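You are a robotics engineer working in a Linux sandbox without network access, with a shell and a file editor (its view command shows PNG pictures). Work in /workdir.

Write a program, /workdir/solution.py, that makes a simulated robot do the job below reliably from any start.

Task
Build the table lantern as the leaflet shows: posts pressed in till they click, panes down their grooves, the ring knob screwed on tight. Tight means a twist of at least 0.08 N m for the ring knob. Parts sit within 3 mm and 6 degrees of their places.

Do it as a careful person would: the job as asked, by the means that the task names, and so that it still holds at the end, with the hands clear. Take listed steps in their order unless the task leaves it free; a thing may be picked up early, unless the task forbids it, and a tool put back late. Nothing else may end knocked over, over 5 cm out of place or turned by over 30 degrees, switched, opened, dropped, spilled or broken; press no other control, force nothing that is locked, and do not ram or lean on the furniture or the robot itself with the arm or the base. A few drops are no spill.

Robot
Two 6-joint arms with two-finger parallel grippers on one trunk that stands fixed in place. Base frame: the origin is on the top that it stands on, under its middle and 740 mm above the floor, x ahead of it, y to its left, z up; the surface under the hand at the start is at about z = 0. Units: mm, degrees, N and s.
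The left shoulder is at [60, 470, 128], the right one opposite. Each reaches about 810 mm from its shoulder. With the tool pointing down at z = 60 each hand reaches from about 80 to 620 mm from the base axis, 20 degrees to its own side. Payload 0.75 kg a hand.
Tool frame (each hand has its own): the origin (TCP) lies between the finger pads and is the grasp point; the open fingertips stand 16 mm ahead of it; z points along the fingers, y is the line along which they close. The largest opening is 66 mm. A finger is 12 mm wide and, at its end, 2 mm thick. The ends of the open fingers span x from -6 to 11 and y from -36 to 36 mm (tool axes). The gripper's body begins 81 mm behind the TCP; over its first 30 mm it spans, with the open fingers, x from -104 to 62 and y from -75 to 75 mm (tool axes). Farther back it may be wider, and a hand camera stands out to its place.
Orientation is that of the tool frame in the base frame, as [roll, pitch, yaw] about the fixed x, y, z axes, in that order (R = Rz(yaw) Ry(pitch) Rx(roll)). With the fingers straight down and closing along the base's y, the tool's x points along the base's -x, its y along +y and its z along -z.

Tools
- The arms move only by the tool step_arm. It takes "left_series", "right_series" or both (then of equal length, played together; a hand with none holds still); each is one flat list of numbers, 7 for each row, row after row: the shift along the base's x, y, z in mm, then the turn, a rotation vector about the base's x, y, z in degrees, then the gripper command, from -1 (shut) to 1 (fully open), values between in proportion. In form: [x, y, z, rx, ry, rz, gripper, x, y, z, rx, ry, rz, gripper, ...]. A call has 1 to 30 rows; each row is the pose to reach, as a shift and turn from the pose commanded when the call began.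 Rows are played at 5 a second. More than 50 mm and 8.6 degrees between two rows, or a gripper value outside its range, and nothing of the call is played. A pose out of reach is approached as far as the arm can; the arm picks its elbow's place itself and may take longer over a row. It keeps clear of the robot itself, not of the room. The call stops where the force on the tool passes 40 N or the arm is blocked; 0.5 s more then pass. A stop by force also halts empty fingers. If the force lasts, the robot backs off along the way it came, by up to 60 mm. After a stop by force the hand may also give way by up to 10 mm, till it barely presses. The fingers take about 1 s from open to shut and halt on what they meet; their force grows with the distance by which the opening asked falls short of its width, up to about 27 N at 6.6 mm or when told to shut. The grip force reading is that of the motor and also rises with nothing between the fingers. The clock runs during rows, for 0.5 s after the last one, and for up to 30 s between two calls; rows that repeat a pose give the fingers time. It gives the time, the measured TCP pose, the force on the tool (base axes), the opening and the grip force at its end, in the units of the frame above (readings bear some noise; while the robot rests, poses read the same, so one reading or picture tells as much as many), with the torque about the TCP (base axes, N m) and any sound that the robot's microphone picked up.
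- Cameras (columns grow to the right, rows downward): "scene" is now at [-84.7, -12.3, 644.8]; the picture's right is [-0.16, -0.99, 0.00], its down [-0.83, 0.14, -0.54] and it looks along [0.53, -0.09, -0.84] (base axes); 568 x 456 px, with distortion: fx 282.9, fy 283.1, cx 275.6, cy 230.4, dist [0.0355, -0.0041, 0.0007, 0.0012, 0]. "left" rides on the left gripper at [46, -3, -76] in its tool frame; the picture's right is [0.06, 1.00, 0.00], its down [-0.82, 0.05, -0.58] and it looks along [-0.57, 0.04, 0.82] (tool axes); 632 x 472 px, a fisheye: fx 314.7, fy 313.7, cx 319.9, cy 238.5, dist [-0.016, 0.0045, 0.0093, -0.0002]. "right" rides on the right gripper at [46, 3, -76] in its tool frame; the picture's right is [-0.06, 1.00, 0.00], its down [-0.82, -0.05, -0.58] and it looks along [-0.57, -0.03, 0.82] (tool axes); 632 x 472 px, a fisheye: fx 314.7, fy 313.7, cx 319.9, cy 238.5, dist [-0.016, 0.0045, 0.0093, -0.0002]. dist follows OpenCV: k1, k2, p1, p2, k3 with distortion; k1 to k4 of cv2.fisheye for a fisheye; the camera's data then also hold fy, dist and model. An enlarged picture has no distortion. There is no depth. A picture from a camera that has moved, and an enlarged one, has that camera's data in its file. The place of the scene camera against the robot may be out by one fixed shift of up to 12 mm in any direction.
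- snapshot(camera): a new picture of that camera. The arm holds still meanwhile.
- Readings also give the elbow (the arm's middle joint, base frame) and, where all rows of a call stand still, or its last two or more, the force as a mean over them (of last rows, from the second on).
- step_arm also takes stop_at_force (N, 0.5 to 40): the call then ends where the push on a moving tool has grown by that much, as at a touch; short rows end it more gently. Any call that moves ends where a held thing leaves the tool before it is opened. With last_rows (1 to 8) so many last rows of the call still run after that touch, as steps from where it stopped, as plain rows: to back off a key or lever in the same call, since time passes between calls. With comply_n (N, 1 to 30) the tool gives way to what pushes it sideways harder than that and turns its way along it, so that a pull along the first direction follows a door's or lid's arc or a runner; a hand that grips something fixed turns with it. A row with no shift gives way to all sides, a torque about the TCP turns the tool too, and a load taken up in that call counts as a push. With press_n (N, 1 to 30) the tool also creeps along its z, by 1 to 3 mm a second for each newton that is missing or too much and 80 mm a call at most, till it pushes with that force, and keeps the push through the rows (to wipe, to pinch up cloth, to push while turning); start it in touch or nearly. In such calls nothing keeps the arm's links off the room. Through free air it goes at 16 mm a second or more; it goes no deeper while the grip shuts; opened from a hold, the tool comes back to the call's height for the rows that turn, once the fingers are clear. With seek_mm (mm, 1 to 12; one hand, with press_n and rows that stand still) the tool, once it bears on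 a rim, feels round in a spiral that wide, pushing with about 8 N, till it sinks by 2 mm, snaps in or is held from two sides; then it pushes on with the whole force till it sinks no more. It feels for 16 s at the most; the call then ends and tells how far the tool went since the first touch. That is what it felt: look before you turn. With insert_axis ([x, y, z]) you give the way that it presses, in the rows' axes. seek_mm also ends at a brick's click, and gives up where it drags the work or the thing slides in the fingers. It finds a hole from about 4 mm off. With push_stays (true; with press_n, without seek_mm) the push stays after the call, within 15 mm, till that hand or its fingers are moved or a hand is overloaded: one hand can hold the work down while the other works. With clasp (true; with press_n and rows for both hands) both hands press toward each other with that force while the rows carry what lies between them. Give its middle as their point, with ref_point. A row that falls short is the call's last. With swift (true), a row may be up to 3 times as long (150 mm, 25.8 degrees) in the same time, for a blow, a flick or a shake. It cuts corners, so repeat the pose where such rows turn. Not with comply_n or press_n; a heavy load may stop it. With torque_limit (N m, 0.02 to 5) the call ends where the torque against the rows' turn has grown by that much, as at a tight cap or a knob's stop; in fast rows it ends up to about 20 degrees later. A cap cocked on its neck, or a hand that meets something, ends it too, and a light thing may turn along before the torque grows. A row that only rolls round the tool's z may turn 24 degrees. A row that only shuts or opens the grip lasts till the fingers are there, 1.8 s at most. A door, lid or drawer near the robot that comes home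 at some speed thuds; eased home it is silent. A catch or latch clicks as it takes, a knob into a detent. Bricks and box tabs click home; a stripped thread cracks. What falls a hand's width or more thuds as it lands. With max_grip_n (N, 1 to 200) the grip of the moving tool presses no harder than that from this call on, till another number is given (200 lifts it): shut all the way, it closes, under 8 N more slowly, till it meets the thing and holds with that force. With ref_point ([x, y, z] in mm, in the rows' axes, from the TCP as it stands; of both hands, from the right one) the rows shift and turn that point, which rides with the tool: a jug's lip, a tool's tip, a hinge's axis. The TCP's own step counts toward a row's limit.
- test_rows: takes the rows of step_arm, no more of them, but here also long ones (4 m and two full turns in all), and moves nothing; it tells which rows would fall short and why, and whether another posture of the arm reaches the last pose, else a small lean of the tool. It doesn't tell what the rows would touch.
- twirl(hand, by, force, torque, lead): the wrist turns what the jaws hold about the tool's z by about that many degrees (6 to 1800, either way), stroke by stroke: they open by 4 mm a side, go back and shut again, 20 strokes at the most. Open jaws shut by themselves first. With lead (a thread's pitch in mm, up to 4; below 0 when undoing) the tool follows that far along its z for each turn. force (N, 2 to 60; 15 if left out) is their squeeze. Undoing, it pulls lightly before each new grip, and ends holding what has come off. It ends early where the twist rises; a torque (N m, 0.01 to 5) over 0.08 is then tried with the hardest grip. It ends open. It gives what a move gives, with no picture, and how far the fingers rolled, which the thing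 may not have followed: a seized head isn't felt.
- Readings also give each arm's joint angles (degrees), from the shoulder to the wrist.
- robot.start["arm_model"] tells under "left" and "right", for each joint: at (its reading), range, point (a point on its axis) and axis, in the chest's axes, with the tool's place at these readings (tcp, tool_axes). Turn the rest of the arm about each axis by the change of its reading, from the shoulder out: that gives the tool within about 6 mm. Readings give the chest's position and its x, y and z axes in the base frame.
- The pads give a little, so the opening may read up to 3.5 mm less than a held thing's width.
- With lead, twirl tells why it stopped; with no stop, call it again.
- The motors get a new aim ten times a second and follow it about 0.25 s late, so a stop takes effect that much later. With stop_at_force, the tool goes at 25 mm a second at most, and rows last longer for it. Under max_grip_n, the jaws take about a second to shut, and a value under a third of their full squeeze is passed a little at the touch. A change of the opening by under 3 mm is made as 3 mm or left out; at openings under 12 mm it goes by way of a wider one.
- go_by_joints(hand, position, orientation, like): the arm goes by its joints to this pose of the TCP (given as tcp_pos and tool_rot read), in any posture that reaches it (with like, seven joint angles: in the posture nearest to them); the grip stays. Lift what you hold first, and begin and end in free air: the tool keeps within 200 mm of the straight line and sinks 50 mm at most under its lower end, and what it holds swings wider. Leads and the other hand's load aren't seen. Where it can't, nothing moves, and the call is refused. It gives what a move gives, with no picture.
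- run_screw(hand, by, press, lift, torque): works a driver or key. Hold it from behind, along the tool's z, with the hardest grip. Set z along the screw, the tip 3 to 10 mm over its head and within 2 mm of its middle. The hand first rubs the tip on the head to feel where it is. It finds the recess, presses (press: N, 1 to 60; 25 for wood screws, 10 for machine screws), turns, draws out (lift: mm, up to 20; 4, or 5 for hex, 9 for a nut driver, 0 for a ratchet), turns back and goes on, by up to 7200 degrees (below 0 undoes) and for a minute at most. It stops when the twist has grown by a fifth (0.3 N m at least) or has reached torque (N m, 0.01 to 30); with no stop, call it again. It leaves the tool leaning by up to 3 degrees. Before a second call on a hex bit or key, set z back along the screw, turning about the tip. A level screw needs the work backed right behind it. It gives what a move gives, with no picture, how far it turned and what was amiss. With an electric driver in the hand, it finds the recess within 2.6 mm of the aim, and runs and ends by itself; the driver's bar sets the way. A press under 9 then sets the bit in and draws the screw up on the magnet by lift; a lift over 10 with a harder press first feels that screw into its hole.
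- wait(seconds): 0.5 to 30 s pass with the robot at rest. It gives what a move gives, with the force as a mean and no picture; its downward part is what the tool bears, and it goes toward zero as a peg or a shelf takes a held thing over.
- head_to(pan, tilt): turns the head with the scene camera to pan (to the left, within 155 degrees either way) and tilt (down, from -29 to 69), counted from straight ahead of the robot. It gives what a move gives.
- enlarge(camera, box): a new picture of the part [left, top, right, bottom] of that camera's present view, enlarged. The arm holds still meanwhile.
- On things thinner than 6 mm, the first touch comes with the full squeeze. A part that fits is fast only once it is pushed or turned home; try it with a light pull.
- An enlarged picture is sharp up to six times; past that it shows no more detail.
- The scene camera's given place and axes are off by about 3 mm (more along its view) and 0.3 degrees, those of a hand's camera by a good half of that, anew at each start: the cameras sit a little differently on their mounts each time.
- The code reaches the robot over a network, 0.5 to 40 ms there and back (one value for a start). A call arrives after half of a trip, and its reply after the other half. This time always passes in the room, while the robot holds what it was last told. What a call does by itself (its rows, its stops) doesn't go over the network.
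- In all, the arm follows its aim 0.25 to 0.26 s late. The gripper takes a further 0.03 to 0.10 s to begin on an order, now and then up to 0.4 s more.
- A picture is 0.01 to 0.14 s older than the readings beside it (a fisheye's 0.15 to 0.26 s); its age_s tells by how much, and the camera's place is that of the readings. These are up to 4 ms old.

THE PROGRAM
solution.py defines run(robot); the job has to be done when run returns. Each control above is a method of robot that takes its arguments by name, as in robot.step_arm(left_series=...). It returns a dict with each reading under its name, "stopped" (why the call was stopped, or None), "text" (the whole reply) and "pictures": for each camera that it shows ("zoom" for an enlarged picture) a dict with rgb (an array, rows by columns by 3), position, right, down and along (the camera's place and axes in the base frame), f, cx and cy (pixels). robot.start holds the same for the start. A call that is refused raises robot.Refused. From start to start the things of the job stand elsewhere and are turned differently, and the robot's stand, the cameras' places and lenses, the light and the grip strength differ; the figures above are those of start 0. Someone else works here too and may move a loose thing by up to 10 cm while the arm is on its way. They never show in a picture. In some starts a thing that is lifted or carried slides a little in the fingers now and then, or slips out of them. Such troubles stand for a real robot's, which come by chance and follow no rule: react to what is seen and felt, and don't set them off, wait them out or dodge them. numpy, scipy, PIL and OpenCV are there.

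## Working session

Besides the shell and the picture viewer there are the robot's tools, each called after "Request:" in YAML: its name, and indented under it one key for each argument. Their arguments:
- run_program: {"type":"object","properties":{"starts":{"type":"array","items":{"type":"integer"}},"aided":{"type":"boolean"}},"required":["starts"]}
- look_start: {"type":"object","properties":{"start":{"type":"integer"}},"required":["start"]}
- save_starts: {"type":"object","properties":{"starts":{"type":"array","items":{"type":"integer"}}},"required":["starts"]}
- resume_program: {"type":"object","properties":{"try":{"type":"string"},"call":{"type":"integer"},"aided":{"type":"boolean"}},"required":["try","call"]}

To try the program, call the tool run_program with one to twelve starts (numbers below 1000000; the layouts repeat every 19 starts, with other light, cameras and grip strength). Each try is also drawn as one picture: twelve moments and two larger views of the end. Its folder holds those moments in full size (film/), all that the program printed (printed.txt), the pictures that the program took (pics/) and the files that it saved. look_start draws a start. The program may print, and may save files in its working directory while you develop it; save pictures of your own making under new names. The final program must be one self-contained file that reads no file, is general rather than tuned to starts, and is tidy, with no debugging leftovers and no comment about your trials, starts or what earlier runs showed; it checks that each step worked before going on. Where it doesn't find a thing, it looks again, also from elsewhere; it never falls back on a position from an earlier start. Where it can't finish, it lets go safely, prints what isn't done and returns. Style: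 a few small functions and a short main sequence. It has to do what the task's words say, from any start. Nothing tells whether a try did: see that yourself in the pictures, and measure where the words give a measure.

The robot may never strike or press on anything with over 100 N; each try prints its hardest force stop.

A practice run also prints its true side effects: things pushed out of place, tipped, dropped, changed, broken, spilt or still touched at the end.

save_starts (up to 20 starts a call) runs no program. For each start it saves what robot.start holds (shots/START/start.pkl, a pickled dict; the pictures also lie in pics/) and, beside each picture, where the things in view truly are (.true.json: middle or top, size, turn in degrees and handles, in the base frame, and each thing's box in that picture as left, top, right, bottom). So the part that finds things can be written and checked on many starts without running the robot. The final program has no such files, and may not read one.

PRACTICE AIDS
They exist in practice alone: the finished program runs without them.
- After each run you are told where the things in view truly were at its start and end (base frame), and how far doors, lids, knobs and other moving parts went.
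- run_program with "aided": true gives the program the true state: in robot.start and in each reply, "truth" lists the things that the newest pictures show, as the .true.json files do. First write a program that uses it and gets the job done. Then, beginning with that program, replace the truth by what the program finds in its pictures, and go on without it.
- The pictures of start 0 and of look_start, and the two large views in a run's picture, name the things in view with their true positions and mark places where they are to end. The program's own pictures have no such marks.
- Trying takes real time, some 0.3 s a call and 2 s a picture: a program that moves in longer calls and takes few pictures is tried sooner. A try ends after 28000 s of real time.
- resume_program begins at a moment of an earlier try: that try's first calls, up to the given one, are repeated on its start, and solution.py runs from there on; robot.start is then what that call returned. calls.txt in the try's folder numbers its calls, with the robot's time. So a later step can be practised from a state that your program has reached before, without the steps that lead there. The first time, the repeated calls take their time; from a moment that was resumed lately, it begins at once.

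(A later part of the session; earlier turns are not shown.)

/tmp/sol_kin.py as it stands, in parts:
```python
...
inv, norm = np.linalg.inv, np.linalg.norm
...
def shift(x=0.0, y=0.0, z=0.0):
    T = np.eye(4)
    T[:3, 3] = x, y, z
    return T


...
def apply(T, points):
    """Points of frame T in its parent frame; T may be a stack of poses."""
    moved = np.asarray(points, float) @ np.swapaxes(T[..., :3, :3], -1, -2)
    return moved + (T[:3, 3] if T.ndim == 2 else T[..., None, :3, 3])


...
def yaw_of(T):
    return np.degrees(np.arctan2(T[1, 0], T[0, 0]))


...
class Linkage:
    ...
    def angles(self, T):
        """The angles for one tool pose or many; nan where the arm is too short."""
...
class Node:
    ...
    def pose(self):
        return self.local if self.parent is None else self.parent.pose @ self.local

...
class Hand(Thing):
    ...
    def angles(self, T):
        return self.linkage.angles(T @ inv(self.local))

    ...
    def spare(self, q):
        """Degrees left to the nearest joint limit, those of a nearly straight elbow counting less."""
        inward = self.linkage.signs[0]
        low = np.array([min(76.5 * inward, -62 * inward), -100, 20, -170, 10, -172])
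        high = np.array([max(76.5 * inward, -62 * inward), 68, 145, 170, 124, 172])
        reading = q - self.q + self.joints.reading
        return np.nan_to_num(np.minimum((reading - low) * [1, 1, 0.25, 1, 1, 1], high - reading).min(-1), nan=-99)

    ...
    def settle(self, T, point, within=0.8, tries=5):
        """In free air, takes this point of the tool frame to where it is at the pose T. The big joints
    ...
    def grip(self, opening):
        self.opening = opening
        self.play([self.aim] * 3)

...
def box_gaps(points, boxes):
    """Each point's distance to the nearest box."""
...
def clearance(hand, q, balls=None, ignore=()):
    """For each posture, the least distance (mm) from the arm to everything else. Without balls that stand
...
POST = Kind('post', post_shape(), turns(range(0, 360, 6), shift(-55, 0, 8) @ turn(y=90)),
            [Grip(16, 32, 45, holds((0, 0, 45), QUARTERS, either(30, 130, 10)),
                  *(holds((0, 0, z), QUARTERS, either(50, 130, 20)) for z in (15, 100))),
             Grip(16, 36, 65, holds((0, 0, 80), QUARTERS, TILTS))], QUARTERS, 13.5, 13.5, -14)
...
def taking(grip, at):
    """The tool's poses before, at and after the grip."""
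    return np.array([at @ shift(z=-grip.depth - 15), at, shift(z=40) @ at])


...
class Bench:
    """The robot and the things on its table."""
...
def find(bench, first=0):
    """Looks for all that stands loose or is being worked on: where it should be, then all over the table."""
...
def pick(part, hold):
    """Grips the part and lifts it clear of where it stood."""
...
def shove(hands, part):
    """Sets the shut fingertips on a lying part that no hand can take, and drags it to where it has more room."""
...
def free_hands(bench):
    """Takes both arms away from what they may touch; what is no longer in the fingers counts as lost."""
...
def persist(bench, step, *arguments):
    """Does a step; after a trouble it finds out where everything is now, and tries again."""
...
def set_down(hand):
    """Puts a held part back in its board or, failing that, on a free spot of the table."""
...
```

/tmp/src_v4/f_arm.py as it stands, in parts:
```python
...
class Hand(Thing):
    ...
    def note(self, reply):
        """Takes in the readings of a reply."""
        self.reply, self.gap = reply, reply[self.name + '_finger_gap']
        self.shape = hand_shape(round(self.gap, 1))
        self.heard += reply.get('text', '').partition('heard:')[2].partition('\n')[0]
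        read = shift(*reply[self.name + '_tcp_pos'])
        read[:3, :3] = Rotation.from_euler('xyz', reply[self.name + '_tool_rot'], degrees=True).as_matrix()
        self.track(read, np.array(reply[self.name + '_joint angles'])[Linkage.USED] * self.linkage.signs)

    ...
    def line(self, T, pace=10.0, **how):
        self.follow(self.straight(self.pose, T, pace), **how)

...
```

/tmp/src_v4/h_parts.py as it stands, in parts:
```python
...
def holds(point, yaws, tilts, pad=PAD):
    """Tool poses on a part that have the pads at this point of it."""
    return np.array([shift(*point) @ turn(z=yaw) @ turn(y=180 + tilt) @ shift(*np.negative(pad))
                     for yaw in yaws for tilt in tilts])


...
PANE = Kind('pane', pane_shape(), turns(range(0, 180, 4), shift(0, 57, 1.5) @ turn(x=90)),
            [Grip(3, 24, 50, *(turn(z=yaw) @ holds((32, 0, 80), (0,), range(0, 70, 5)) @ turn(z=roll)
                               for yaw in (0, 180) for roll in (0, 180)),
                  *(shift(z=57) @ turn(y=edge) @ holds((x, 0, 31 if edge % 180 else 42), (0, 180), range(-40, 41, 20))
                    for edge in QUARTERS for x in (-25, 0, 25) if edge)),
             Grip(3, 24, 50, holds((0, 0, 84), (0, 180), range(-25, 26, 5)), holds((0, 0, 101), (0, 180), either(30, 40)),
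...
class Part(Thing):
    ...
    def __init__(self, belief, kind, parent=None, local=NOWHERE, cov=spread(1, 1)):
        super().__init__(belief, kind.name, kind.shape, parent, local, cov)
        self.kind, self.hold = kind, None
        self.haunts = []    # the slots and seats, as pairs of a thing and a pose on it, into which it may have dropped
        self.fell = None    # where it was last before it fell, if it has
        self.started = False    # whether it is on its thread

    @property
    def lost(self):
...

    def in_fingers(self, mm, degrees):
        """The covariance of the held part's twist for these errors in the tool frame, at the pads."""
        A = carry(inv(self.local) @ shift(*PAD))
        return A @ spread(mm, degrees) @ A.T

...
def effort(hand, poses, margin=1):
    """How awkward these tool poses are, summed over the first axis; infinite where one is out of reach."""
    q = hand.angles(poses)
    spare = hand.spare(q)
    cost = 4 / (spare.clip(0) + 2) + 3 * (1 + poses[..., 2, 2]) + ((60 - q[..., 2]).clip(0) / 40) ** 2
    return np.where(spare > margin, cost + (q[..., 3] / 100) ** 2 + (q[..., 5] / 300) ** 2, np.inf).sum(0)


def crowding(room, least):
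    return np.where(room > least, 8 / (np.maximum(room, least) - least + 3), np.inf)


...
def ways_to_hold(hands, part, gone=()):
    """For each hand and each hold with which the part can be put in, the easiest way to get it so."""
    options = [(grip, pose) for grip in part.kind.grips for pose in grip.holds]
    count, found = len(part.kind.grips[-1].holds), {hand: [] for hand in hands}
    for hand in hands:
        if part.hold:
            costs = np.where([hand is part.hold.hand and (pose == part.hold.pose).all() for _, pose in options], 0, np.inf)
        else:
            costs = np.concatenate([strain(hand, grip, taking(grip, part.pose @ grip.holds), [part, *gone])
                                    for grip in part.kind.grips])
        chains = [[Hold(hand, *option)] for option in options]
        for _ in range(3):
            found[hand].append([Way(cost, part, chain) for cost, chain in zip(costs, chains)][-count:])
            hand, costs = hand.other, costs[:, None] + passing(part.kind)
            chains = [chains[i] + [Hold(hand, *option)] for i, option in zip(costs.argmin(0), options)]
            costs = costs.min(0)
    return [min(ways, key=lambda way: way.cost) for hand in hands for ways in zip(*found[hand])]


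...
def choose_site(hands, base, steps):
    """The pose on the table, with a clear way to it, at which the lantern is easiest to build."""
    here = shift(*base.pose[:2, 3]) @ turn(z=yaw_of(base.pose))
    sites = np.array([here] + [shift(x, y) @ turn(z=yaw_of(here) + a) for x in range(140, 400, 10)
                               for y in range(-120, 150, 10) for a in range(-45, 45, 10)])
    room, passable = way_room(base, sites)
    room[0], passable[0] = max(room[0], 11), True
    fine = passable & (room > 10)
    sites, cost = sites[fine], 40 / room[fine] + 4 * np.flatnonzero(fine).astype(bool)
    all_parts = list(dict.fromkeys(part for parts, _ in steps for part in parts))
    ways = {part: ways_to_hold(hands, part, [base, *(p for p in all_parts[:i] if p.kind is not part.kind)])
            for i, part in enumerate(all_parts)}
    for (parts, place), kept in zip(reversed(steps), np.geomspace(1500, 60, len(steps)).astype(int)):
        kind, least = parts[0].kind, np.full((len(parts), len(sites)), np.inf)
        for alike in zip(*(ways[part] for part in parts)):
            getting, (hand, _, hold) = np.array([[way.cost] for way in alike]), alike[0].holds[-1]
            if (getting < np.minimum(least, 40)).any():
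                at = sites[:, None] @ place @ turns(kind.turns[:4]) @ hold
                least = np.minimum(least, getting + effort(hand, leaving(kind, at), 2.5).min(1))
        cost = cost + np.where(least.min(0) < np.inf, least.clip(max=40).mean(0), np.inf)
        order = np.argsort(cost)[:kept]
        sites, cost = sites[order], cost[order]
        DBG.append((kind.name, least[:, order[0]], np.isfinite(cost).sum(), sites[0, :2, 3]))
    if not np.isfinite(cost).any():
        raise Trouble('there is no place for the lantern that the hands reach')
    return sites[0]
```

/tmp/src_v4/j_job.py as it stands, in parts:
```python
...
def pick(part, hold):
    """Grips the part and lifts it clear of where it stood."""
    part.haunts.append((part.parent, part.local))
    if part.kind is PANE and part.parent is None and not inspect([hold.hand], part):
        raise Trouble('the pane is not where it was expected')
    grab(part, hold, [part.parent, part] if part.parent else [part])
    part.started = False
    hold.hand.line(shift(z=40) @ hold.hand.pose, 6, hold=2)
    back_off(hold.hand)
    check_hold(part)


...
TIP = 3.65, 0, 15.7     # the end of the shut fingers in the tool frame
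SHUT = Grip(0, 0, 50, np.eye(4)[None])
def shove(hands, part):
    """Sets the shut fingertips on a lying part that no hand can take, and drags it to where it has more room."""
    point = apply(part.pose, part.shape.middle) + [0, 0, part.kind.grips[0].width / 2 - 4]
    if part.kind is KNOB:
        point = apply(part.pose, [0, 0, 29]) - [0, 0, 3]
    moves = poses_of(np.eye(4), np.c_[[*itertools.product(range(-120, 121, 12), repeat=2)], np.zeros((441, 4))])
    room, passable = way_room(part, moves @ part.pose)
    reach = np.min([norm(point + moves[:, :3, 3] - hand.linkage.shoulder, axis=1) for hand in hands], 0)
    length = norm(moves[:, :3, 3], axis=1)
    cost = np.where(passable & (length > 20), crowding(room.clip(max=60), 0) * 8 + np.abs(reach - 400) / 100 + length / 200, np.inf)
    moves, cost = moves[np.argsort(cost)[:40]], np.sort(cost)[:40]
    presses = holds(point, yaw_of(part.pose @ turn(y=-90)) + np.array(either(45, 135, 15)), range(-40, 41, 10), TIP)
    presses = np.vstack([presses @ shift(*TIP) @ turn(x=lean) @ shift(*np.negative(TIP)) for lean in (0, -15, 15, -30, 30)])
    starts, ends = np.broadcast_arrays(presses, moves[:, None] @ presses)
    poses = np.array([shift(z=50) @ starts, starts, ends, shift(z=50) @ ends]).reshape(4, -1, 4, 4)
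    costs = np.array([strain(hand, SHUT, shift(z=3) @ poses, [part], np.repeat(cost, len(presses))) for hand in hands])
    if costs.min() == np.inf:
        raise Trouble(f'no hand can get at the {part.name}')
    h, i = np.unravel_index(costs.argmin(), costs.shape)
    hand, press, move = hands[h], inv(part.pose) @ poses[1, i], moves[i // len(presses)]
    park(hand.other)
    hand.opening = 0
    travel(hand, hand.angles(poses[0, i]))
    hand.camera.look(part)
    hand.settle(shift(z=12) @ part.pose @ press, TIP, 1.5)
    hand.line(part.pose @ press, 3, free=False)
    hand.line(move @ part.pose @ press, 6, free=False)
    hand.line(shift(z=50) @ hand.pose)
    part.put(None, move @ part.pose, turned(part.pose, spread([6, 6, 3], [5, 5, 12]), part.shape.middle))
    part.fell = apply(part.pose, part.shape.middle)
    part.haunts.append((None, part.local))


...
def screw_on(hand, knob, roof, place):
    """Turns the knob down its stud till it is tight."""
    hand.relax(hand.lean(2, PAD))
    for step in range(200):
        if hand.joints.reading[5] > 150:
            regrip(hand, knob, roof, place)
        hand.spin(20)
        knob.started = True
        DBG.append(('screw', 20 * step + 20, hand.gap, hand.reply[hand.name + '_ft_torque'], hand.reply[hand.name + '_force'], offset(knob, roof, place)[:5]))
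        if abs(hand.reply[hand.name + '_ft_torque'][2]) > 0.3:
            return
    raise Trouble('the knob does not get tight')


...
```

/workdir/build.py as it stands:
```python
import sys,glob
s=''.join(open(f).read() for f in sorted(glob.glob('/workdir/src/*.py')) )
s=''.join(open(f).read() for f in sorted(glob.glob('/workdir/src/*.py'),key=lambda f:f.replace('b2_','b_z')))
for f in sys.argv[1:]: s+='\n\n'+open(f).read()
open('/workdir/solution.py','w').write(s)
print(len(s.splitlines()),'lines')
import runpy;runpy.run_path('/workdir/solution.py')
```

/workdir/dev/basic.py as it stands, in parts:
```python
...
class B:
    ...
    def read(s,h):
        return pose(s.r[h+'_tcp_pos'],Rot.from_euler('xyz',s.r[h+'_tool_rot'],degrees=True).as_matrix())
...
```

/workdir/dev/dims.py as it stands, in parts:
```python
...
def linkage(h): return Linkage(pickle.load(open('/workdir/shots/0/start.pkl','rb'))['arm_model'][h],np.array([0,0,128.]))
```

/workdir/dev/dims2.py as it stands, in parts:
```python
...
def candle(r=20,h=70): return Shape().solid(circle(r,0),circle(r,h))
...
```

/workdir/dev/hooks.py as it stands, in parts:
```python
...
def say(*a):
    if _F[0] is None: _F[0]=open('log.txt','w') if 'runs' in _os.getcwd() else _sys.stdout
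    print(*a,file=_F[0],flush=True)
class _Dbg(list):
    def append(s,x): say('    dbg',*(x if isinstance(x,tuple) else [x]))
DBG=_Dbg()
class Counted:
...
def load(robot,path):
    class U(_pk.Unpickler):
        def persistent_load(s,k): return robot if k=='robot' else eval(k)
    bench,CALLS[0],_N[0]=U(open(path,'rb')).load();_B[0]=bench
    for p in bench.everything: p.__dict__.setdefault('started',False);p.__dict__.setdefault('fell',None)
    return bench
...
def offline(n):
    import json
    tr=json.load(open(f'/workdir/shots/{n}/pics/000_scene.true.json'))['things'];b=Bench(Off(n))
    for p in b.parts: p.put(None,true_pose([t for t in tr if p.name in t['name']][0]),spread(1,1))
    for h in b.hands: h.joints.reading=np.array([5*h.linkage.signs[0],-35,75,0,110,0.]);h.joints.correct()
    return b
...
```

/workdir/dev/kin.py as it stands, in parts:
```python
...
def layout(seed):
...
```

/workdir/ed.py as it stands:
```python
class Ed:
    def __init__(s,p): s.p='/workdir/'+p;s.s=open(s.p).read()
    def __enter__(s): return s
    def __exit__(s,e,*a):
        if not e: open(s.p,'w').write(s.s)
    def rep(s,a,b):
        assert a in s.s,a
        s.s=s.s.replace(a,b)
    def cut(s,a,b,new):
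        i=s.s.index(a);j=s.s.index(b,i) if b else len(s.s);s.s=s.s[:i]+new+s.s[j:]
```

```bash
cd /workdir && export OMP_NUM_THREADS=1 OPENBLAS_NUM_THREADS=1 && python3 - <<'E'
from ed import Ed
with Ed('src/j_job.py') as e:
    e.rep('''    reach = np.min([norm(point + moves[:, :3, 3] - hand.linkage.shoulder, axis=1) for hand in hands], 0)
    length = norm(moves[:, :3, 3], axis=1)
    cost = np.where(passable & (length > 20), crowding(room.clip(max=60), 0) * 8 + np.abs(reach - 400) / 100 + length / 200, np.inf)
''','''    taken = np.array([(moves @ part.pose)[:, None] @ np.vstack([grip.holds[::3] for grip in part.kind.grips])])
    ease = np.min([np.sort(effort(hand, taken))[:, :10].clip(max=8).mean(1) for hand in hands], 0)
    length = norm(moves[:, :3, 3], axis=1)
    cost = np.where(passable & (length > 20), 8 * crowding(room.clip(max=60), 0) + ease + length / 200, np.inf)
''')
with Ed('src/h_parts.py') as e:
    e.rep('''            getting, (hand, _, hold) = np.array([[way.cost] for way in alike]), alike[0].holds[-1]
            if (getting < np.minimum(least, 40)).any():''','''            getting, (hand, _, hold) = np.array([[min(way.cost, 30)] for way in alike]), alike[0].holds[-1]
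            if (getting < least).any():''')
E
grep -n "least.clip" src/h_parts.py; python3 build.py dev/hooks.py; cat /tmp/k3.txt /tmp/k4.txt | grep -v " ok " | cut -c1-150 | tail -n +6; cat /tmp/k3.txt /tmp/k4.txt | wc -l; pkill -f kin.py; (python3 dev/kin.py 112 113 > /tmp/k1.txt 2>&1 &); python3 dev/kin.py 136 166 2>&1 | cut -c1-300; sleep 20; cut -c1-300 /tmp/k1.txt
```

```text
242:        cost = cost + np.where(least.min(0) < np.inf, least.clip(max=40).mean(0), np.inf)
1945 lines
191 FAILED [223.  96.] [223.  96.] 73s [0] there is no place for the lantern that the hands reachx7 [0] giving upx1
69
136 ok [226. -35.] [250.  50.] 59s [12] no hand can bring the ring knob to its placex1
166 ok [300. -75.] [310. -40.] 57s [12] no hand can bring the ring knob to its placex1 [12]way22.4x1
112 ok [282.  46.] [282.  46.] 49s lyingx1 [12] no hand can bring the ring knob to its placex1
113 ok [396.  42.] [340.  80.] 49s [9] the right hand has no place to look fromx1 [12] no hand can bring the ring knob to its placex1
```

```bash
cd /workdir && export OMP_NUM_THREADS=1 OPENBLAS_NUM_THREADS=1 && python3 - <<'E'
from ed import Ed
with Ed('src/h_parts.py') as e:
    e.rep('''            getting, (hand, _, hold) = np.array([[min(way.cost, 30)] for way in alike]), alike[0].holds[-1]
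            if (getting < least).any():''','''            getting, (hand, _, hold) = np.array([[way.cost] for way in alike]), alike[0].holds[-1]
            if (getting < np.minimum(least, 40)).any():''')
    e.rep('''            for i, part in enumerate(all_parts)}
''','''            for i, part in enumerate(all_parts)}
    for part in all_parts:
        if min(way.cost for way in ways[part]) == np.inf:   # it will be shoved into reach
            ways[part] = [way._replace(cost=0.0) for way in ways[part]]
''')
import json
for n in range(19):
    tr=json.load(open(f'/workdir/shots/{n}/pics/000_scene.true.json'))['things']
    print(n,[(t['name'][:8],t['tilt']) for t in tr if t.get('tilt',0)>5],end='; ')
E
cat > dev/x13.py <<'E'
def run(robot):
    robot=Counted(robot);b=Bench(robot)
    def tr(p):
        robot.snapshot(camera='scene');say('  truth',[(t['centre'],t['yaw'],t['tilt']) for t in robot.truth if p.name in t['name']],'belief',apply(p.pose,p.shape.middle))
    try:
        persist(b,survey)
        for p in [b.knob]+[b.candle]*int(b.candle.pose[2,2]<.5):
            tr(p);shove(b.hands,p);free_hands(b);tr(p);find(b);tr(p)
            w=min(ways_to_hold(b.hands,p),key=lambda w:w.cost);say(w.cost);pick(p,w.holds[0]);set_down(w.holds[0].hand);free_hands(b)
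    except Exception: say(_tb.format_exc())
E
python3 build.py dev/hooks.py dev/x13.py
```

```text
0 [('ring kno', 105)]; 1 [('ring kno', 105)]; 2 [('ring kno', 105)]; 3 [('ring kno', 105)]; 4 [('ring kno', 105)]; 5 [('ring kno', 105)]; 6 [('ring kno', 105)]; 7 [('ring kno', 105)]; 8 [('ring kno', 105)]; 9 [('ring kno', 105)]; 10 [('ring kno', 105)]; 11 [('ring kno', 105)]; 12 [('ring kno', 105)]; 13 [('ring kno', 105)]; 14 [('ring kno', 105)]; 15 [('ring kno', 105)]; 16 [('ring kno', 105)]; 17 [('ring kno', 105)]; 18 [('beeswax ', 90), ('ring kno', 105)]; 1960 lines
```

Request:
run_program:
  starts: [7,18,14]
  aided: true

```text
start 7: the program ran to its end; ended at 88 s after 37 calls; force stops 1, the hardest at 46 N; side effects: none; picture: runs/044_start7/film.png
truly, at the start (base frame, mm): cast lantern base middle [291.0, 15.0, 17.0], turned -20.0 degrees; snowflake pane middle [394.0, 297.0, 64.0], turned 1.0 degrees; snowflake pane middle [394.0, 247.0, 64.0], turned 1.0 degrees; snowflake pane middle [395.0, 197.0, 64.0], turned 1.0 degrees; snowflake pane middle [395.0, 147.0, 64.0], turned 1.0 degrees; beeswax candle middle [194.0, -277.0, 35.0], turned 60.0 degrees; top frame middle [238.0, -168.0, 6.0], turned -93.0 degrees; lantern roof middle [451.0, -326.0, 38.0], turned -107.0 degrees; corner post middle [138.0, 249.0, 76.0], turned -100.0 degrees; corner post middle [129.0, 200.0, 76.0], turned -100.0 degrees; corner post middle [121.0, 150.0, 76.0], turned -100.0 degrees; corner post middle [112.0, 101.0, 76.0], turned -100.0 degrees; ring knob middle [8.0, -264.0, 8.0], turned -42.0 degrees; pane board middle [395.0, 220.0, 13.0], turned -89.0 degrees; lantern leaflet middle [572.0, 24.0, 133.0], turned -91.0 degrees;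 post board middle [125.0, 175.0, 11.0], turned -100.0 degrees
truly, at the end (base frame, mm): cast lantern base middle [291.0, 15.0, 17.0], turned -20.0 degrees; snowflake pane middle [394.0, 297.0, 64.0], turned 1.0 degrees; snowflake pane middle [394.0, 247.0, 64.0], turned 1.0 degrees; snowflake pane middle [395.0, 197.0, 64.0], turned 1.0 degrees; snowflake pane middle [395.0, 147.0, 64.0], turned 1.0 degrees; beeswax candle middle [194.0, -277.0, 35.0], turned 60.0 degrees; top frame middle [238.0, -168.0, 6.0], turned -93.0 degrees; lantern roof middle [451.0, -326.0, 38.0], turned -107.0 degrees; corner post middle [138.0, 249.0, 76.0], turned -100.0 degrees; corner post middle [129.0, 200.0, 76.0], turned -100.0 degrees; corner post middle [121.0, 150.0, 76.0], turned -100.0 degrees; corner post middle [112.0, 101.0, 76.0], turned -100.0 degrees; ring knob middle [4.0, -259.0, 8.0], turned -30.0 degrees

start 18: the program ran to its end; ended at 243 s after 132 calls; force stops 0; side effects: none; picture: runs/044_start18/film.png
truly, at the start (base frame, mm): cast lantern base middle [287.0, -36.0, 17.0], turned -116.0 degrees; snowflake pane middle [389.0, 288.0, 64.0], turned 12.0 degrees; snowflake pane middle [399.0, 239.0, 64.0], turned 12.0 degrees; snowflake pane middle [409.0, 190.0, 64.0], turned 12.0 degrees; snowflake pane middle [420.0, 141.0, 64.0], turned 12.0 degrees; beeswax candle middle [244.0, -462.0, 20.0], turned -78.0 degrees; top frame middle [287.0, -247.0, 6.0], turned 179.0 degrees; lantern roof middle [453.0, -297.0, 38.0], turned 107.0 degrees; corner post middle [208.0, 316.0, 76.0], turned -84.0 degrees; corner post middle [213.0, 267.0, 76.0], turned -84.0 degrees; corner post middle [218.0, 217.0, 76.0], turned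 -84.0 degrees; corner post middle [223.0, 167.0, 76.0], turned -84.0 degrees; ring knob middle [239.0, -408.0, 8.0], turned 141.0 degrees; pane board middle [405.0, 213.0, 13.0], turned -78.0 degrees; post board middle [216.0, 242.0, 11.0], turned -84.0 degrees; lantern leaflet middle [624.0, 6.0, 133.0], turned -91.0 degrees
truly, at the end (base frame, mm): cast lantern base middle [287.0, -36.0, 17.0], turned -116.0 degrees; snowflake pane middle [389.0, 288.0, 64.0], turned 12.0 degrees; snowflake pane middle [399.0, 239.0, 64.0], turned 12.0 degrees; snowflake pane middle [409.0, 190.0, 64.0], turned 12.0 degrees; snowflake pane middle [420.0, 141.0, 64.0], turned 12.0 degrees; beeswax candle middle [150.0, -318.0, 20.0], turned -80.0 degrees; top frame middle [287.0, -247.0, 6.0], turned 179.0 degrees; lantern roof middle [453.0, -297.0, 38.0], turned 107.0 degrees; corner post middle [208.0, 316.0, 76.0], turned -84.0 degrees; corner post middle [213.0, 267.0, 76.0], turned -84.0 degrees; corner post middle [218.0, 217.0, 76.0], turned -84.0 degrees; corner post middle [223.0, 167.0, 76.0], turned -84.0 degrees; ring knob middle [150.0, -229.0, 8.0], turned 1.0 degrees

start 14: the program ran to its end; ended at 143 s after 72 calls; force stops 0; side effects: none; picture: runs/044_start14/film.png
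truly, at the start (base frame, mm): cast lantern base middle [375.0, 17.0, 17.0], turned 2.0 degrees; snowflake pane middle [425.0, 336.0, 64.0], turned -3.0 degrees; snowflake pane middle [422.0, 286.0, 64.0], turned -3.0 degrees; snowflake pane middle [419.0, 236.0, 64.0], turned -3.0 degrees; snowflake pane middle [417.0, 186.0, 64.0], turned -3.0 degrees; beeswax candle middle [245.0, -219.0, 35.0], turned 177.0 degrees; top frame middle [376.0, -181.0, 6.0], turned -9.0 degrees; lantern roof middle [369.0, -397.0, 38.0], turned 21.0 degrees; corner post middle [201.0, 178.0, 76.0], turned -113.0 degrees; corner post middle [181.0, 132.0, 76.0], turned -113.0 degrees; corner post middle [162.0, 86.0, 76.0], turned -113.0 degrees; corner post middle [142.0, 40.0, 76.0], turned -113.0 degrees; ring knob middle [61.0, -145.0, 8.0], turned 47.0 degrees; pane board middle [421.0, 260.0, 13.0], turned -93.0 degrees; post board middle [172.0, 109.0, 11.0], turned -113.0 degrees; lantern leaflet middle [627.0, -77.0, 133.0], turned -90.0 degrees
truly, at the end (base frame, mm): cast lantern base middle [375.0, 17.0, 17.0], turned 2.0 degrees; snowflake pane middle [425.0, 336.0, 64.0], turned -3.0 degrees; snowflake pane middle [422.0, 286.0, 64.0], turned -3.0 degrees; snowflake pane middle [419.0, 236.0, 64.0], turned -3.0 degrees; snowflake pane middle [417.0, 186.0, 64.0], turned -3.0 degrees; beeswax candle middle [245.0, -219.0, 35.0], turned 177.0 degrees; top frame middle [376.0, -181.0, 6.0], turned -9.0 degrees; lantern roof middle [369.0, -397.0, 38.0], turned 21.0 degrees; corner post middle [201.0, 178.0, 76.0], turned -113.0 degrees; corner post middle [181.0, 132.0, 76.0], turned -113.0 degrees; corner post middle [162.0, 86.0, 76.0], turned -113.0 degrees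; corner post middle [142.0, 40.0, 76.0], turned -113.0 degrees; ring knob middle [145.0, -237.0, 8.0], turned 29.0 degrees
```

```bash
cd /workdir && for s in 7 18 14; do echo "## $s"; sed -n '/truth/,$p' runs/044_start$s/log.txt | grep -v "scene>" | sed 's/ sd\[.*\]//; s/  */ /g' | cut -c1-190; done
```

```text
## 7
 truth [([8.0, -264.0, 8.0], -42.0, 105)] belief [ 0.9 -261.5 8. ]
 shove [ 0.9 -261.5 8. ] c28 t71 r134
 [014 c31] right>ring knob 0.85 n271 d[ 6.8 -0.3 0.9 -0.6 0.3 0.5] chi7
 !! step_arm stopped in row 4 (right hand): the force on the tool passed its limit at 46 N (the readings are from after the stop); the commanded pose is now the measured one []
 TROUBLE the right arm was stopped in row 4 (right hand): the force on the tool passed its limit at 46 N (the readings are from after the stop); the commanded pose is now the measured one c3
Traceback (most recent call last):
 File "solution.py", line 1958, in run
 tr(p);shove(b.hands,p);free_hands(b);tr(p);find(b);tr(p)
 ~~~~~^^^^^^^^^^^
 File "solution.py", line 1871, in g
 r=f(*a,**k)
 File "solution.py", line 1548, in shove
 hand.line(part.pose @ press, 3, free=False)
 ~~~~~~~~~^^^^^^^^^^^^^^^^^^^^^^^^^^^^^^^^^^
 File "solution.py", line 888, in line
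 self.follow(self.straight(self.pose, T, pace), **how)
 ~~~~~~~~~~~^^^^^^^^^^^^^^^^^^^^^^^^^^^^^^^^^^^^^^^^^^
 File "solution.py", line 843, in follow
 self.play(aims + aims[-1:] * hold)
 ~~~~~~~~~^^^^^^^^^^^^^^^^^^^^^^^^^
 File "solution.py", line 867, in play
 raise Trouble(f'the {self.name} arm was {self.reply["stopped"]}')
<run_path>.Trouble: the right arm was stopped in row 4 (right hand): the force on the tool passed its limit at 46 N (the readings are from after the stop); the commanded pose is now the meas

## 18
 truth [([239.0, -408.0, 8.0], 141.0, 105)] belief [ 234.5 -412.9 8. ]
 shove [ 234.5 -412.9 8. ] c31 t68 r137
 [014 c33] right>ring knob 0.75/0.75 n205 d[ 2. 2.4 1.5 -0.2 -4.4 2.1] chi7
 shoved to [ 319.2 -388.1 8.1] c37 t82 r150
 FREE [] c37 t82 r150
 truth [([319.0, -387.0, 8.0], 144.0, 106)] belief [ 319.2 -388.1 8.1]
 inspect ring knob None [ 319.2 -388.1 8.1] [ 61.2 74.4 -26.7] truth [([319.0, -387.0, 8.0], 144.0, 106)]
 peer right [ 35.5 -12.5 123.9 0.2 68.6 95.4]
 [022 c54] right>ring knob 0.78 n206 d[ 1.6 -1. -4.8 0.5 2.5 -0.6] chi1
 inspected True [ 315.1 -389.9 8.2] [ 57.5 77.1 -27.5] c54 t94 r172
 found base[287 -40 0] post b[216 238 0] pane b[404 208 0] roof[ 451 -302 0] top fr[ 285 -251 0] candle[ 207 -473 20] ring k[ 302 -408 14]
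 truth [([319.0, -387.0, 8.0], 144.0, 106)] belief [ 315.1 -389.9 8.2]
10.899084042215186
 [023 c58] right>ring knob 0.84 n299 d[-1.9 0.7 1.5 -0.2 0.1 0.1] chi1
 [024 c61] right>ring knob 0.83 n282 d[ 0.1 0.4 -0.3 0.2 0. 0. ] chi1
 grabbed gap 22.2 hold err [-0.2 0. 2.2 -0. -0.2 0. ] grip 30.9
 lifted 22.2 [0.0, -0.5, -2.4] [0.01, -0.02, -0.04] c65 t112 r191
 FREE [] c72 t126 r204
 truth [([244.0, -462.0, 20.0], -78.0, 90)] belief [ 241.2 -465.4 20. ]
 shove [ 241.2 -465.4 20. ] c74 t131 r209
 [025 c76] right>candle 0.77 n131 d[1.5 2.5 0.3 0.3 0.1 0.5] chi3
 shoved to [ 302.3 -548.4 20. ] c80 t146 r221
 FREE [] c80 t146 r221
 truth [([248.0, -459.0, 20.0], -77.0, 90)] belief [ 302.3 -548.4 20. ]
 inspect candle None [ 302.3 -548.4 20. ] [97.7 21.5 0. ] truth []
 peer right [ 0.2 -13.9 123.1 0.2 70.8 105.3]
 [032 c97] right>candle 0.25/0.25 n194 d[ -8.5 -23.3 -4.5 11.1 -1.4 0.4] chi30 NO
 TROUBLE the left hand has no place to look from c98
 inspected False [ 302.3 -548.4 20. ] [97.7 21.5 0. ] c98 t163 r246
 inspect candle None [ 246. -462. 20.] [94. 34.2 0. ] truth [([248.0, -459.0, 20.0], -77.0, 90)]
 peer right [ 18.7 -18.2 127.1 -0. 70.7 138.9]
 [033 c112] right>candle 0.73/0.75 n206 d[-0. 6.5 0.4 6.8 -0.4 -0. ] chi3
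 inspected True [ 245.1 -460. 20. ] [97.3 22.9 0. ] c112 t198 r311
 inspect ring knob None [ 150. -234.1 8. ] [ 0. -96.4 -26.7] truth [([150.0, -229.0, 8.0], 1.0, 105)]
 peer right [ 50.9 -12.6 124.4 -0.5 68.3 -113.8]
 [034 c115] right>ring knob 0.79 n225 d[-0.6 -0.6 -3.7 0.1 0.9 -0.8] chi3
 inspected True [ 150.2 -232.2 8.5] [ 1.1 -96.3 -26.9] c115 t210 r321
 found base[287 -40 0] post b[217 238 0] pane b[405 208 0] roof[ 452 -302 0] top fr[ 286 -251 0] candle[ 211 -469 20] ring k[ 150 -210 15]
 truth [([248.0, -459.0, 20.0], -77.0, 90)] belief [ 244.9 -460.9 20. ]
2.25429503136901
 [035 c119] right>candle 0.73/0.72 n216 d[-1.7 -0.7 3.2 0.3 0.4 -0. ] chi5
 [036 c122] right>candle 0.73/0.71 n172 d[ 0.5 -0.3 -0.6 0.1 -0.2 0. ] chi2
 grabbed gap 38.7 hold err [-0.6 -0. 1.6 -0. 0.3 0. ] grip 30.8
 lifted 38.7 [-0.5, 0.3, -1.7] [-0.01, -0.09, -0.03] c124 t228 r339
 FREE [] c131 t239 r349
## 14
 truth [([61.0, -145.0, 8.0], 47.0, 105)] belief [ 59.2 -142.8 8. ]
 shove [ 59.2 -142.8 8. ] c31 t71 r137
 [014 c33] right>ring knob 0.69/0.68 n180 d[-1.6 -1.4 3.4 -0.7 -2.7 0.3] chi5
 shoved to [ 156. -143.9 8. ] c37 t88 r152
 FREE [] c37 t88 r152
 truth [([149.0, -145.0, 8.0], 53.0, 105)] belief [ 156. -143.9 8. ]
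 inspect ring knob None [ 156. -143.9 8. ] [ 70.6 -65.6 -26.7] truth [([149.0, -145.0, 8.0], 53.0, 105)]
 peer right [ 70.8 3.9 104.4 -4.5 62.8 -152.4]
 [022 c55] right>ring knob 0.81 n216 d[-7.5 -1.7 -4.6 -1.1 6.4 -2.3] chi2
 inspected True [ 150. -144. 8.1] [ 78.1 -57.3 -24.9] c55 t106 r178
 found base[374 19 0] post b[170 110 0] pane b[418 261 0] roof[ 369 -395 0] top fr[ 375 -179 0] candle[ 245 -217 0] ring k[ 132 -131 14]
 truth [([149.0, -145.0, 8.0], 53.0, 105)] belief [ 150. -144. 8.1]
12.065745654140475
 [023 c60] right>ring knob 0.78 n292 d[ 0.3 0.4 -0.9 0.4 -0.2 0.4] chi0
 [024 c63] right>ring knob 0.81 n303 d[ 0. -0.1 -0.6 0.1 0.1 0.2] chi1
 grabbed gap 31.8 hold err [ 0. -0. 0.2 0. -0.2 0. ] grip 24.5
 lifted 31.8 [0.0, 0.7, -1.5] [0.03, 0.0, 0.05] c65 t129 r200
 FREE [] c71 t138 r209
```

```bash
cd /workdir && export OMP_NUM_THREADS=1 OPENBLAS_NUM_THREADS=1 && python3 - <<'E'
from ed import Ed
with Ed('src/j_job.py') as e:
    e.rep('''    hand.line(part.pose @ press, 3, free=False)
    hand.line(move @ part.pose @ press, 6, free=False)
''','''    free = hand.force[2]
    for z in range(9, -3, -1 if False else -2):
        touch = shift(z=z) @ part.pose @ press
        hand.line(touch, 3, free=False)
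        DBG.append(('touch', z, hand.force, (hand.pose - touch)[:3, 3]))
        if hand.force[2] > free + 6:
            break
    hand.line(move @ touch, 6, free=False)
'''.replace('-1 if False else -2','-2'))
with Ed('src/f_arm.py') as e:
    e.rep('''        self.reply, self.gap = reply, reply[self.name + '_finger_gap']
''','''        self.reply = reply
        self.gap, self.force, self.torque = (reply[f'{self.name}_{what}'] for what in ('finger_gap', 'force', 'ft_torque'))
''')
with Ed('src/j_job.py') as e:
    e.rep("if abs(hand.reply[hand.name + '_ft_torque'][2]) > 0.3:","if abs(hand.torque[2]) > 0.3:")
E
python3 build.py dev/hooks.py dev/x13.py
```

```text
1967 lines
```

Request:
run_program:
  starts: [7,18]
  aided: true

```text
start 7: the program ran to its end; ended at 183 s after 75 calls; force stops 0; side effects: none; picture: runs/045_start7/film.png
truly, at the start (base frame, mm): cast lantern base middle [291.0, 15.0, 17.0], turned -20.0 degrees; snowflake pane middle [394.0, 297.0, 64.0], turned 1.0 degrees; snowflake pane middle [394.0, 247.0, 64.0], turned 1.0 degrees; snowflake pane middle [395.0, 197.0, 64.0], turned 1.0 degrees; snowflake pane middle [395.0, 147.0, 64.0], turned 1.0 degrees; beeswax candle middle [194.0, -277.0, 35.0], turned 60.0 degrees; top frame middle [238.0, -168.0, 6.0], turned -93.0 degrees; lantern roof middle [451.0, -326.0, 38.0], turned -107.0 degrees; corner post middle [138.0, 249.0, 76.0], turned -100.0 degrees; corner post middle [129.0, 200.0, 76.0], turned -100.0 degrees; corner post middle [121.0, 150.0, 76.0], turned -100.0 degrees; corner post middle [112.0, 101.0, 76.0], turned -100.0 degrees; ring knob middle [8.0, -264.0, 8.0], turned -42.0 degrees; pane board middle [395.0, 220.0, 13.0], turned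 -89.0 degrees; lantern leaflet middle [572.0, 24.0, 133.0], turned -91.0 degrees; post board middle [125.0, 175.0, 11.0], turned -100.0 degrees
truly, at the end (base frame, mm): cast lantern base middle [291.0, 15.0, 17.0], turned -20.0 degrees; snowflake pane middle [394.0, 297.0, 64.0], turned 1.0 degrees; snowflake pane middle [394.0, 247.0, 64.0], turned 1.0 degrees; snowflake pane middle [395.0, 197.0, 64.0], turned 1.0 degrees; snowflake pane middle [395.0, 147.0, 64.0], turned 1.0 degrees; beeswax candle middle [194.0, -277.0, 35.0], turned 60.0 degrees; top frame middle [238.0, -168.0, 6.0], turned -93.0 degrees; lantern roof middle [451.0, -326.0, 38.0], turned -107.0 degrees; corner post middle [138.0, 249.0, 76.0], turned -100.0 degrees; corner post middle [129.0, 200.0, 76.0], turned -100.0 degrees; corner post middle [121.0, 150.0, 76.0], turned -100.0 degrees; corner post middle [112.0, 101.0, 76.0], turned -100.0 degrees; ring knob middle [8.0, -262.0, 8.0], turned -28.0 degrees

start 18: the program ran to its end; ended at 252 s after 141 calls; force stops 0; side effects: none; picture: runs/045_start18/film.png
truly, at the start (base frame, mm): cast lantern base middle [287.0, -36.0, 17.0], turned -116.0 degrees; snowflake pane middle [389.0, 288.0, 64.0], turned 12.0 degrees; snowflake pane middle [399.0, 239.0, 64.0], turned 12.0 degrees; snowflake pane middle [409.0, 190.0, 64.0], turned 12.0 degrees; snowflake pane middle [420.0, 141.0, 64.0], turned 12.0 degrees; beeswax candle middle [244.0, -462.0, 20.0], turned -78.0 degrees; top frame middle [287.0, -247.0, 6.0], turned 179.0 degrees; lantern roof middle [453.0, -297.0, 38.0], turned 107.0 degrees; corner post middle [208.0, 316.0, 76.0], turned -84.0 degrees; corner post middle [213.0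, 267.0, 76.0], turned -84.0 degrees; corner post middle [218.0, 217.0, 76.0], turned -84.0 degrees; corner post middle [223.0, 167.0, 76.0], turned -84.0 degrees; ring knob middle [239.0, -408.0, 8.0], turned 141.0 degrees; pane board middle [405.0, 213.0, 13.0], turned -78.0 degrees; post board middle [216.0, 242.0, 11.0], turned -84.0 degrees; lantern leaflet middle [624.0, 6.0, 133.0], turned -91.0 degrees
truly, at the end (base frame, mm): cast lantern base middle [287.0, -36.0, 17.0], turned -116.0 degrees; snowflake pane middle [389.0, 288.0, 64.0], turned 12.0 degrees; snowflake pane middle [399.0, 239.0, 64.0], turned 12.0 degrees; snowflake pane middle [409.0, 190.0, 64.0], turned 12.0 degrees; snowflake pane middle [420.0, 141.0, 64.0], turned 12.0 degrees; beeswax candle middle [150.0, -316.0, 20.0], turned 101.0 degrees; top frame middle [287.0, -247.0, 6.0], turned 179.0 degrees; lantern roof middle [453.0, -297.0, 38.0], turned 107.0 degrees; corner post middle [208.0, 316.0, 76.0], turned -84.0 degrees; corner post middle [213.0, 267.0, 76.0], turned -84.0 degrees; corner post middle [218.0, 217.0, 76.0], turned -84.0 degrees; corner post middle [223.0, 167.0, 76.0], turned -84.0 degrees; ring knob middle [149.0, -229.0, 8.0], turned 0.0 degrees
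```

```bash
cd /workdir && for s in 7 18; do echo "## $s"; sed -n '/truth/,$p' runs/045_start$s/log.txt | grep -E "touch|shove|^  truth|TROUB|grabbed|rror" | sed 's/ sd\[.*\]//; s/  */ /g' | cut -c1-150; done
```

```text
## 7
 truth [([8.0, -264.0, 8.0], -42.0, 105)] belief [ 3.8 -261.4 8. ]
 shove [ 3.8 -261.4 8. ] c28 t71 r118
 dbg touch 9 [7.8, -3.6, 23.2] [-0.7 -0. 4.3]
 shoved to [ 90.7 -237.8 8. ] c39 t93 r140
 truth [([8.0, -262.0, 8.0], -28.0, 106)] belief [ 90.7 -237.8 8. ]
 truth [([8.0, -262.0, 8.0], -28.0, 106)] belief [ 7.1 -261.1 8. ]
 TROUBLE no clear way for the left arm c75
## 18
 truth [([239.0, -408.0, 8.0], 141.0, 105)] belief [ 234.8 -413.6 8. ]
 shove [ 234.8 -413.6 8. ] c31 t68 r119
 dbg touch 9 [0.7, 0.2, 0.9] [0.4 0.5 0.3]
 dbg touch 7 [0.1, -0.1, 0.4] [-0.1 0.4 -0.3]
 dbg touch 5 [-0.1, -0.5, 0.5] [0.3 0.7 0.6]
 dbg touch 3 [0.7, -0.3, 1.7] [0.4 0.7 0.1]
 dbg touch 1 [0.9, 0.7, 1.0] [0. 0.3 0.8]
 dbg touch -1 [0.0, -0.1, 1.0] [0.3 0.5 0.6]
 shoved to [ 319.5 -388. 8.1] c42 t86 r136
 truth [([315.0, -386.0, 8.0], 142.0, 106)] belief [ 319.5 -388. 8.1]
 truth [([315.0, -386.0, 8.0], 142.0, 106)] belief [ 311.5 -389.4 8.2]
 grabbed gap 22.2 hold err [ 1. 0. 2.1 0. -0.2 0. ] grip 30.8
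 truth [([244.0, -462.0, 20.0], -78.0, 90)] belief [ 241.7 -465.4 20. ]
 shove [ 241.7 -465.4 20. ] c78 t134 r200
 dbg touch 9 [0.1, 1.1, 0.8] [ 0.7 0.4 -0.4]
 dbg touch 7 [0.4, 0.4, 0.9] [0.6 0.2 0.2]
 dbg touch 5 [0.0, 0.0, 6.6] [0.6 0.1 1.2]
 dbg touch 3 [0.0, -1.4, 14.5] [ 0.6 -0. 2.9]
 shoved to [ 302.7 -524.8 20. ] c88 t152 r217
 truth [([259.0, -467.0, 20.0], 104.0, 90)] belief [ 302.7 -524.8 20. ]
 TROUBLE the left hand has no place to look from c106
 truth [([259.0, -467.0, 20.0], 104.0, 90)] belief [ 256.5 -469. 20. ]
 grabbed gap 38.7 hold err [-0.5 0. -0.4 -0. -0.2 -0. ] grip 31.1
```

```bash
cd /workdir && export OMP_NUM_THREADS=1 OPENBLAS_NUM_THREADS=1 && grep -n "def gaps" -A12 src/b_shapes.py && python3 - <<'E'
from ed import Ed
with Ed('src/j_job.py') as e:
    e.rep('''    starts, ends = np.broadcast_arrays(''','''    flanks = apply(inv(part.pose) @ presses, SHUT.balls[SHUT.balls[:, 2] < -5, :3])
    presses = presses[box_gaps(flanks, part.shape.boxes).min(1) > 3]
    starts, ends = np.broadcast_arrays(''')
    e.rep("hand.settle(shift(z=12) @ part.pose @ press, TIP, 1.5)","hand.settle(shift(z=20) @ part.pose @ press, TIP, 1.5)")
    e.rep("for z in range(9, -3, -2):","for z in range(11, -3, -2):")
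    e.rep("hand.force[2] > free + 6","hand.force[2] > free + 5")
E
python3 build.py dev/hooks.py; (python3 dev/kin.py 112 113 191 > /tmp/k1.txt 2>&1 &); python3 dev/kin.py 136 166 2>&1 | cut -c1-300; sleep 60; cut -c1-300 /tmp/k1.txt;python3 build.py dev/hooks.py dev/x13.py
```

```text
52:    def gaps(self, points):
53-        """At least so far are the points from the solids."""
54-        return np.min([(planes[:, :3].astype(np.float32) @ points.T + planes[:, 3:].astype(np.float32)).max(0)
55-                       for planes in self.solids], 0)
56-
57-    def hides(self, eye, points):
58-        hidden = np.zeros(len(points), bool)
59-        for planes in self.solids:
60-            rate = (points - eye) @ planes[:, :3].T
61-            cross = -(planes[:, :3] @ eye + planes[:, 3] + 0.08) / np.where(rate == 0, 1e-12, rate)
62-            hidden |= np.where(rate < 0, cross, 0).max(1) < np.where(rate >= 0, cross, 1).min(1).clip(max=1)
63-        return hidden
64-
1957 lines
136 ok [226. -35.] [250.  50.] 69s [12] no hand can bring the ring knob to its placex1
166 FAILED [300. -75.] [310. -40.] 54s [12] no hand can bring the ring knob to its placex1 [12] no hand can get at the ring knobx1 [12] no hand can bring the ring knob to its placex1 [12] no hand can get at the ring knobx1 [12] no hand can bring the ring knob to its placex1 [12] no hand can get at t
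112 ok [282.  46.] [282.  46.] 54s lyingx1 [12] no hand can bring the ring knob to its placex1
113 ok [396.  42.] [340.  80.] 54s [9] the right hand has no place to look fromx1 [12] no hand can bring the ring knob to its placex1
191 FAILED [223.  96.] [223.  96.] 18s lyingx1 [1] no hand can bring the candle to its placex1 lyingx1 [5] no hand can bring the post to its placex7 [5] giving upx1
1969 lines
```

```bash
cd /workdir && export OMP_NUM_THREADS=1 OPENBLAS_NUM_THREADS=1 && python3 build.py dev/hooks.py && cat > /tmp/t2.py <<'E'
__name__='x';exec(open('/workdir/dev/kin.py').read())
for n in map(int,_sys.argv[1:]):
    b=layout(n);print('#',n,*[f'{p.name[:7]}{p.pose[:2,3].round().astype(int)}{yaw_of(p.pose):.0f}' for p in b.parts])
    for p in b.posts:
      for h in b.hands:
        g=POST.grips;H=np.vstack([x.holds for x in g]);T=taking(g[0],p.pose@H);sp=h.spare(h.angles(T)).min(0);ok=np.flatnonzero(sp>1)
        cl=clearance(h,h.angles(T[:,ok]),g[0].balls,b.posts).min(0) if len(ok) else np.array([np.nan])
        print('  ',p.pose[:2,3],h.name,'spare',sp.max().round(1),len(ok),'clear',cl.max().round(1),end=';')
      print()
E
python3 /tmp/t2.py 191 116 2
```

```text
1957 lines
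# 191 leaflet[517  37]-89 base[223  96]-87 post bo[ 30 209]-60 pane bo[311 355]-78 roof[ 248 -182]63 top fra[  75 -141]-114 candle[ 187 -349]139 ring kn[ 270 -368]86
   [ -7.8 274. ] left spare -4.9 0 clear nan;   [ -7.8 274. ] right spare -8.6 0 clear nan;
   [ 17.2 230.7] left spare 1.5 1 clear 72.3;   [ 17.2 230.7] right spare -5.5 0 clear nan;
   [ 42.2 187.4] left spare 8.2 30 clear 78.0;   [ 42.2 187.4] right spare -2.0 0 clear nan;
   [ 67.2 144.1] left spare 16.1 50 clear 79.6;   [ 67.2 144.1] right spare 2.2 16 clear 19.3;
# 116 leaflet[441  89]-90 base[210  83]161 post bo[  4 246]-125 pane bo[254 329]-99 roof[ 270 -200]-64 top fra[112 -99]167 candle[ 263 -347]-112 ring kn[  77 -310]145
   [ 46.9 307.1] left spare 14.3 42 clear 56.4;   [ 46.9 307.1] right spare -99.0 0 clear nan;
   [ 18.2 266.2] left spare 9.4 33 clear 64.5;   [ 18.2 266.2] right spare -34.9 0 clear nan;
   [-10.5 225.2] left spare 3.1 14 clear 44.0;   [-10.5 225.2] right spare -5.4 0 clear nan;
   [-39.1 184.3] left spare -2.3 0 clear nan;   [-39.1 184.3] right spare -7.6 0 clear nan;
# 2 leaflet[525  41]-89 base[285  95]-136 post bo[ 33 186]-111 pane bo[316 342]-94 roof[324 -94]125 top fra[156 -90]102 candle[  78 -316]-105 ring kn[ 303 -239]-143
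   [ 59.9 256. ] left spare 19.5 46 clear 73.9;   [ 59.9 256. ] right spare -22.4 0 clear nan;
   [ 42.  209.3] left spare 13.2 40 clear 71.1;   [ 42.  209.3] right spare -21.6 0 clear nan;
   [ 24.  162.7] left spare 8.9 32 clear 50.6;   [ 24.  162.7] right spare 1.6 4 clear 41.0;
   [  6.1 116. ] left spare 4.8 19 clear 27.7;   [  6.1 116. ] right spare 1.1 6 clear 27.7;
```

```bash
cd /workdir && export OMP_NUM_THREADS=1 OPENBLAS_NUM_THREADS=1 && python3 - <<'E'
from ed import Ed
with Ed('src/h_parts.py') as e:
    e.rep('''        self.started = False    # whether it is on its thread
''','''        self.started = False    # whether it is on its thread
        self.missed = []    # the holds by which it could not be taken from where it is
''')
    e.rep('''    def in_fingers(self''','''    def misses(self, hand, poses):
        """How often the hand has failed to take it from about the direction of each of these holds."""
        return sum(poses[:, :3, 2] @ hold.pose[:3, 2] > 0.93 for hold in self.missed if hold.hand is hand)

    def in_fingers(self''')
    e.rep('''[part, *gone])
                                    for grip in part.kind.grips])''','''[part, *gone],
                                           3 * part.misses(hand, grip.holds)) for grip in part.kind.grips])''')
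with Ed('src/j_job.py') as e:
    e.rep('''    part.haunts.append((part.parent, part.local))
    if part.kind is PANE''','''    part.haunts.append((part.parent, part.local))
    part.missed.append(hold)
    if part.kind is PANE''')
    e.rep('''    part.started = False
    hold.hand.line''','''    part.started, part.missed = False, []
    hold.hand.line''')
with Ed('dev/hooks.py') as e:
    e.rep("p.__dict__.setdefault('fell',None)","p.__dict__.setdefault('fell',None);p.__dict__.setdefault('missed',[])")
E
python3 build.py dev/hooks.py; python3 dev/kin.py 7 2>&1 | cut -c1-300
```

```text
1963 lines
7 ok [291.  15.] [250.  50.] 64s [12]way17.1x1
```

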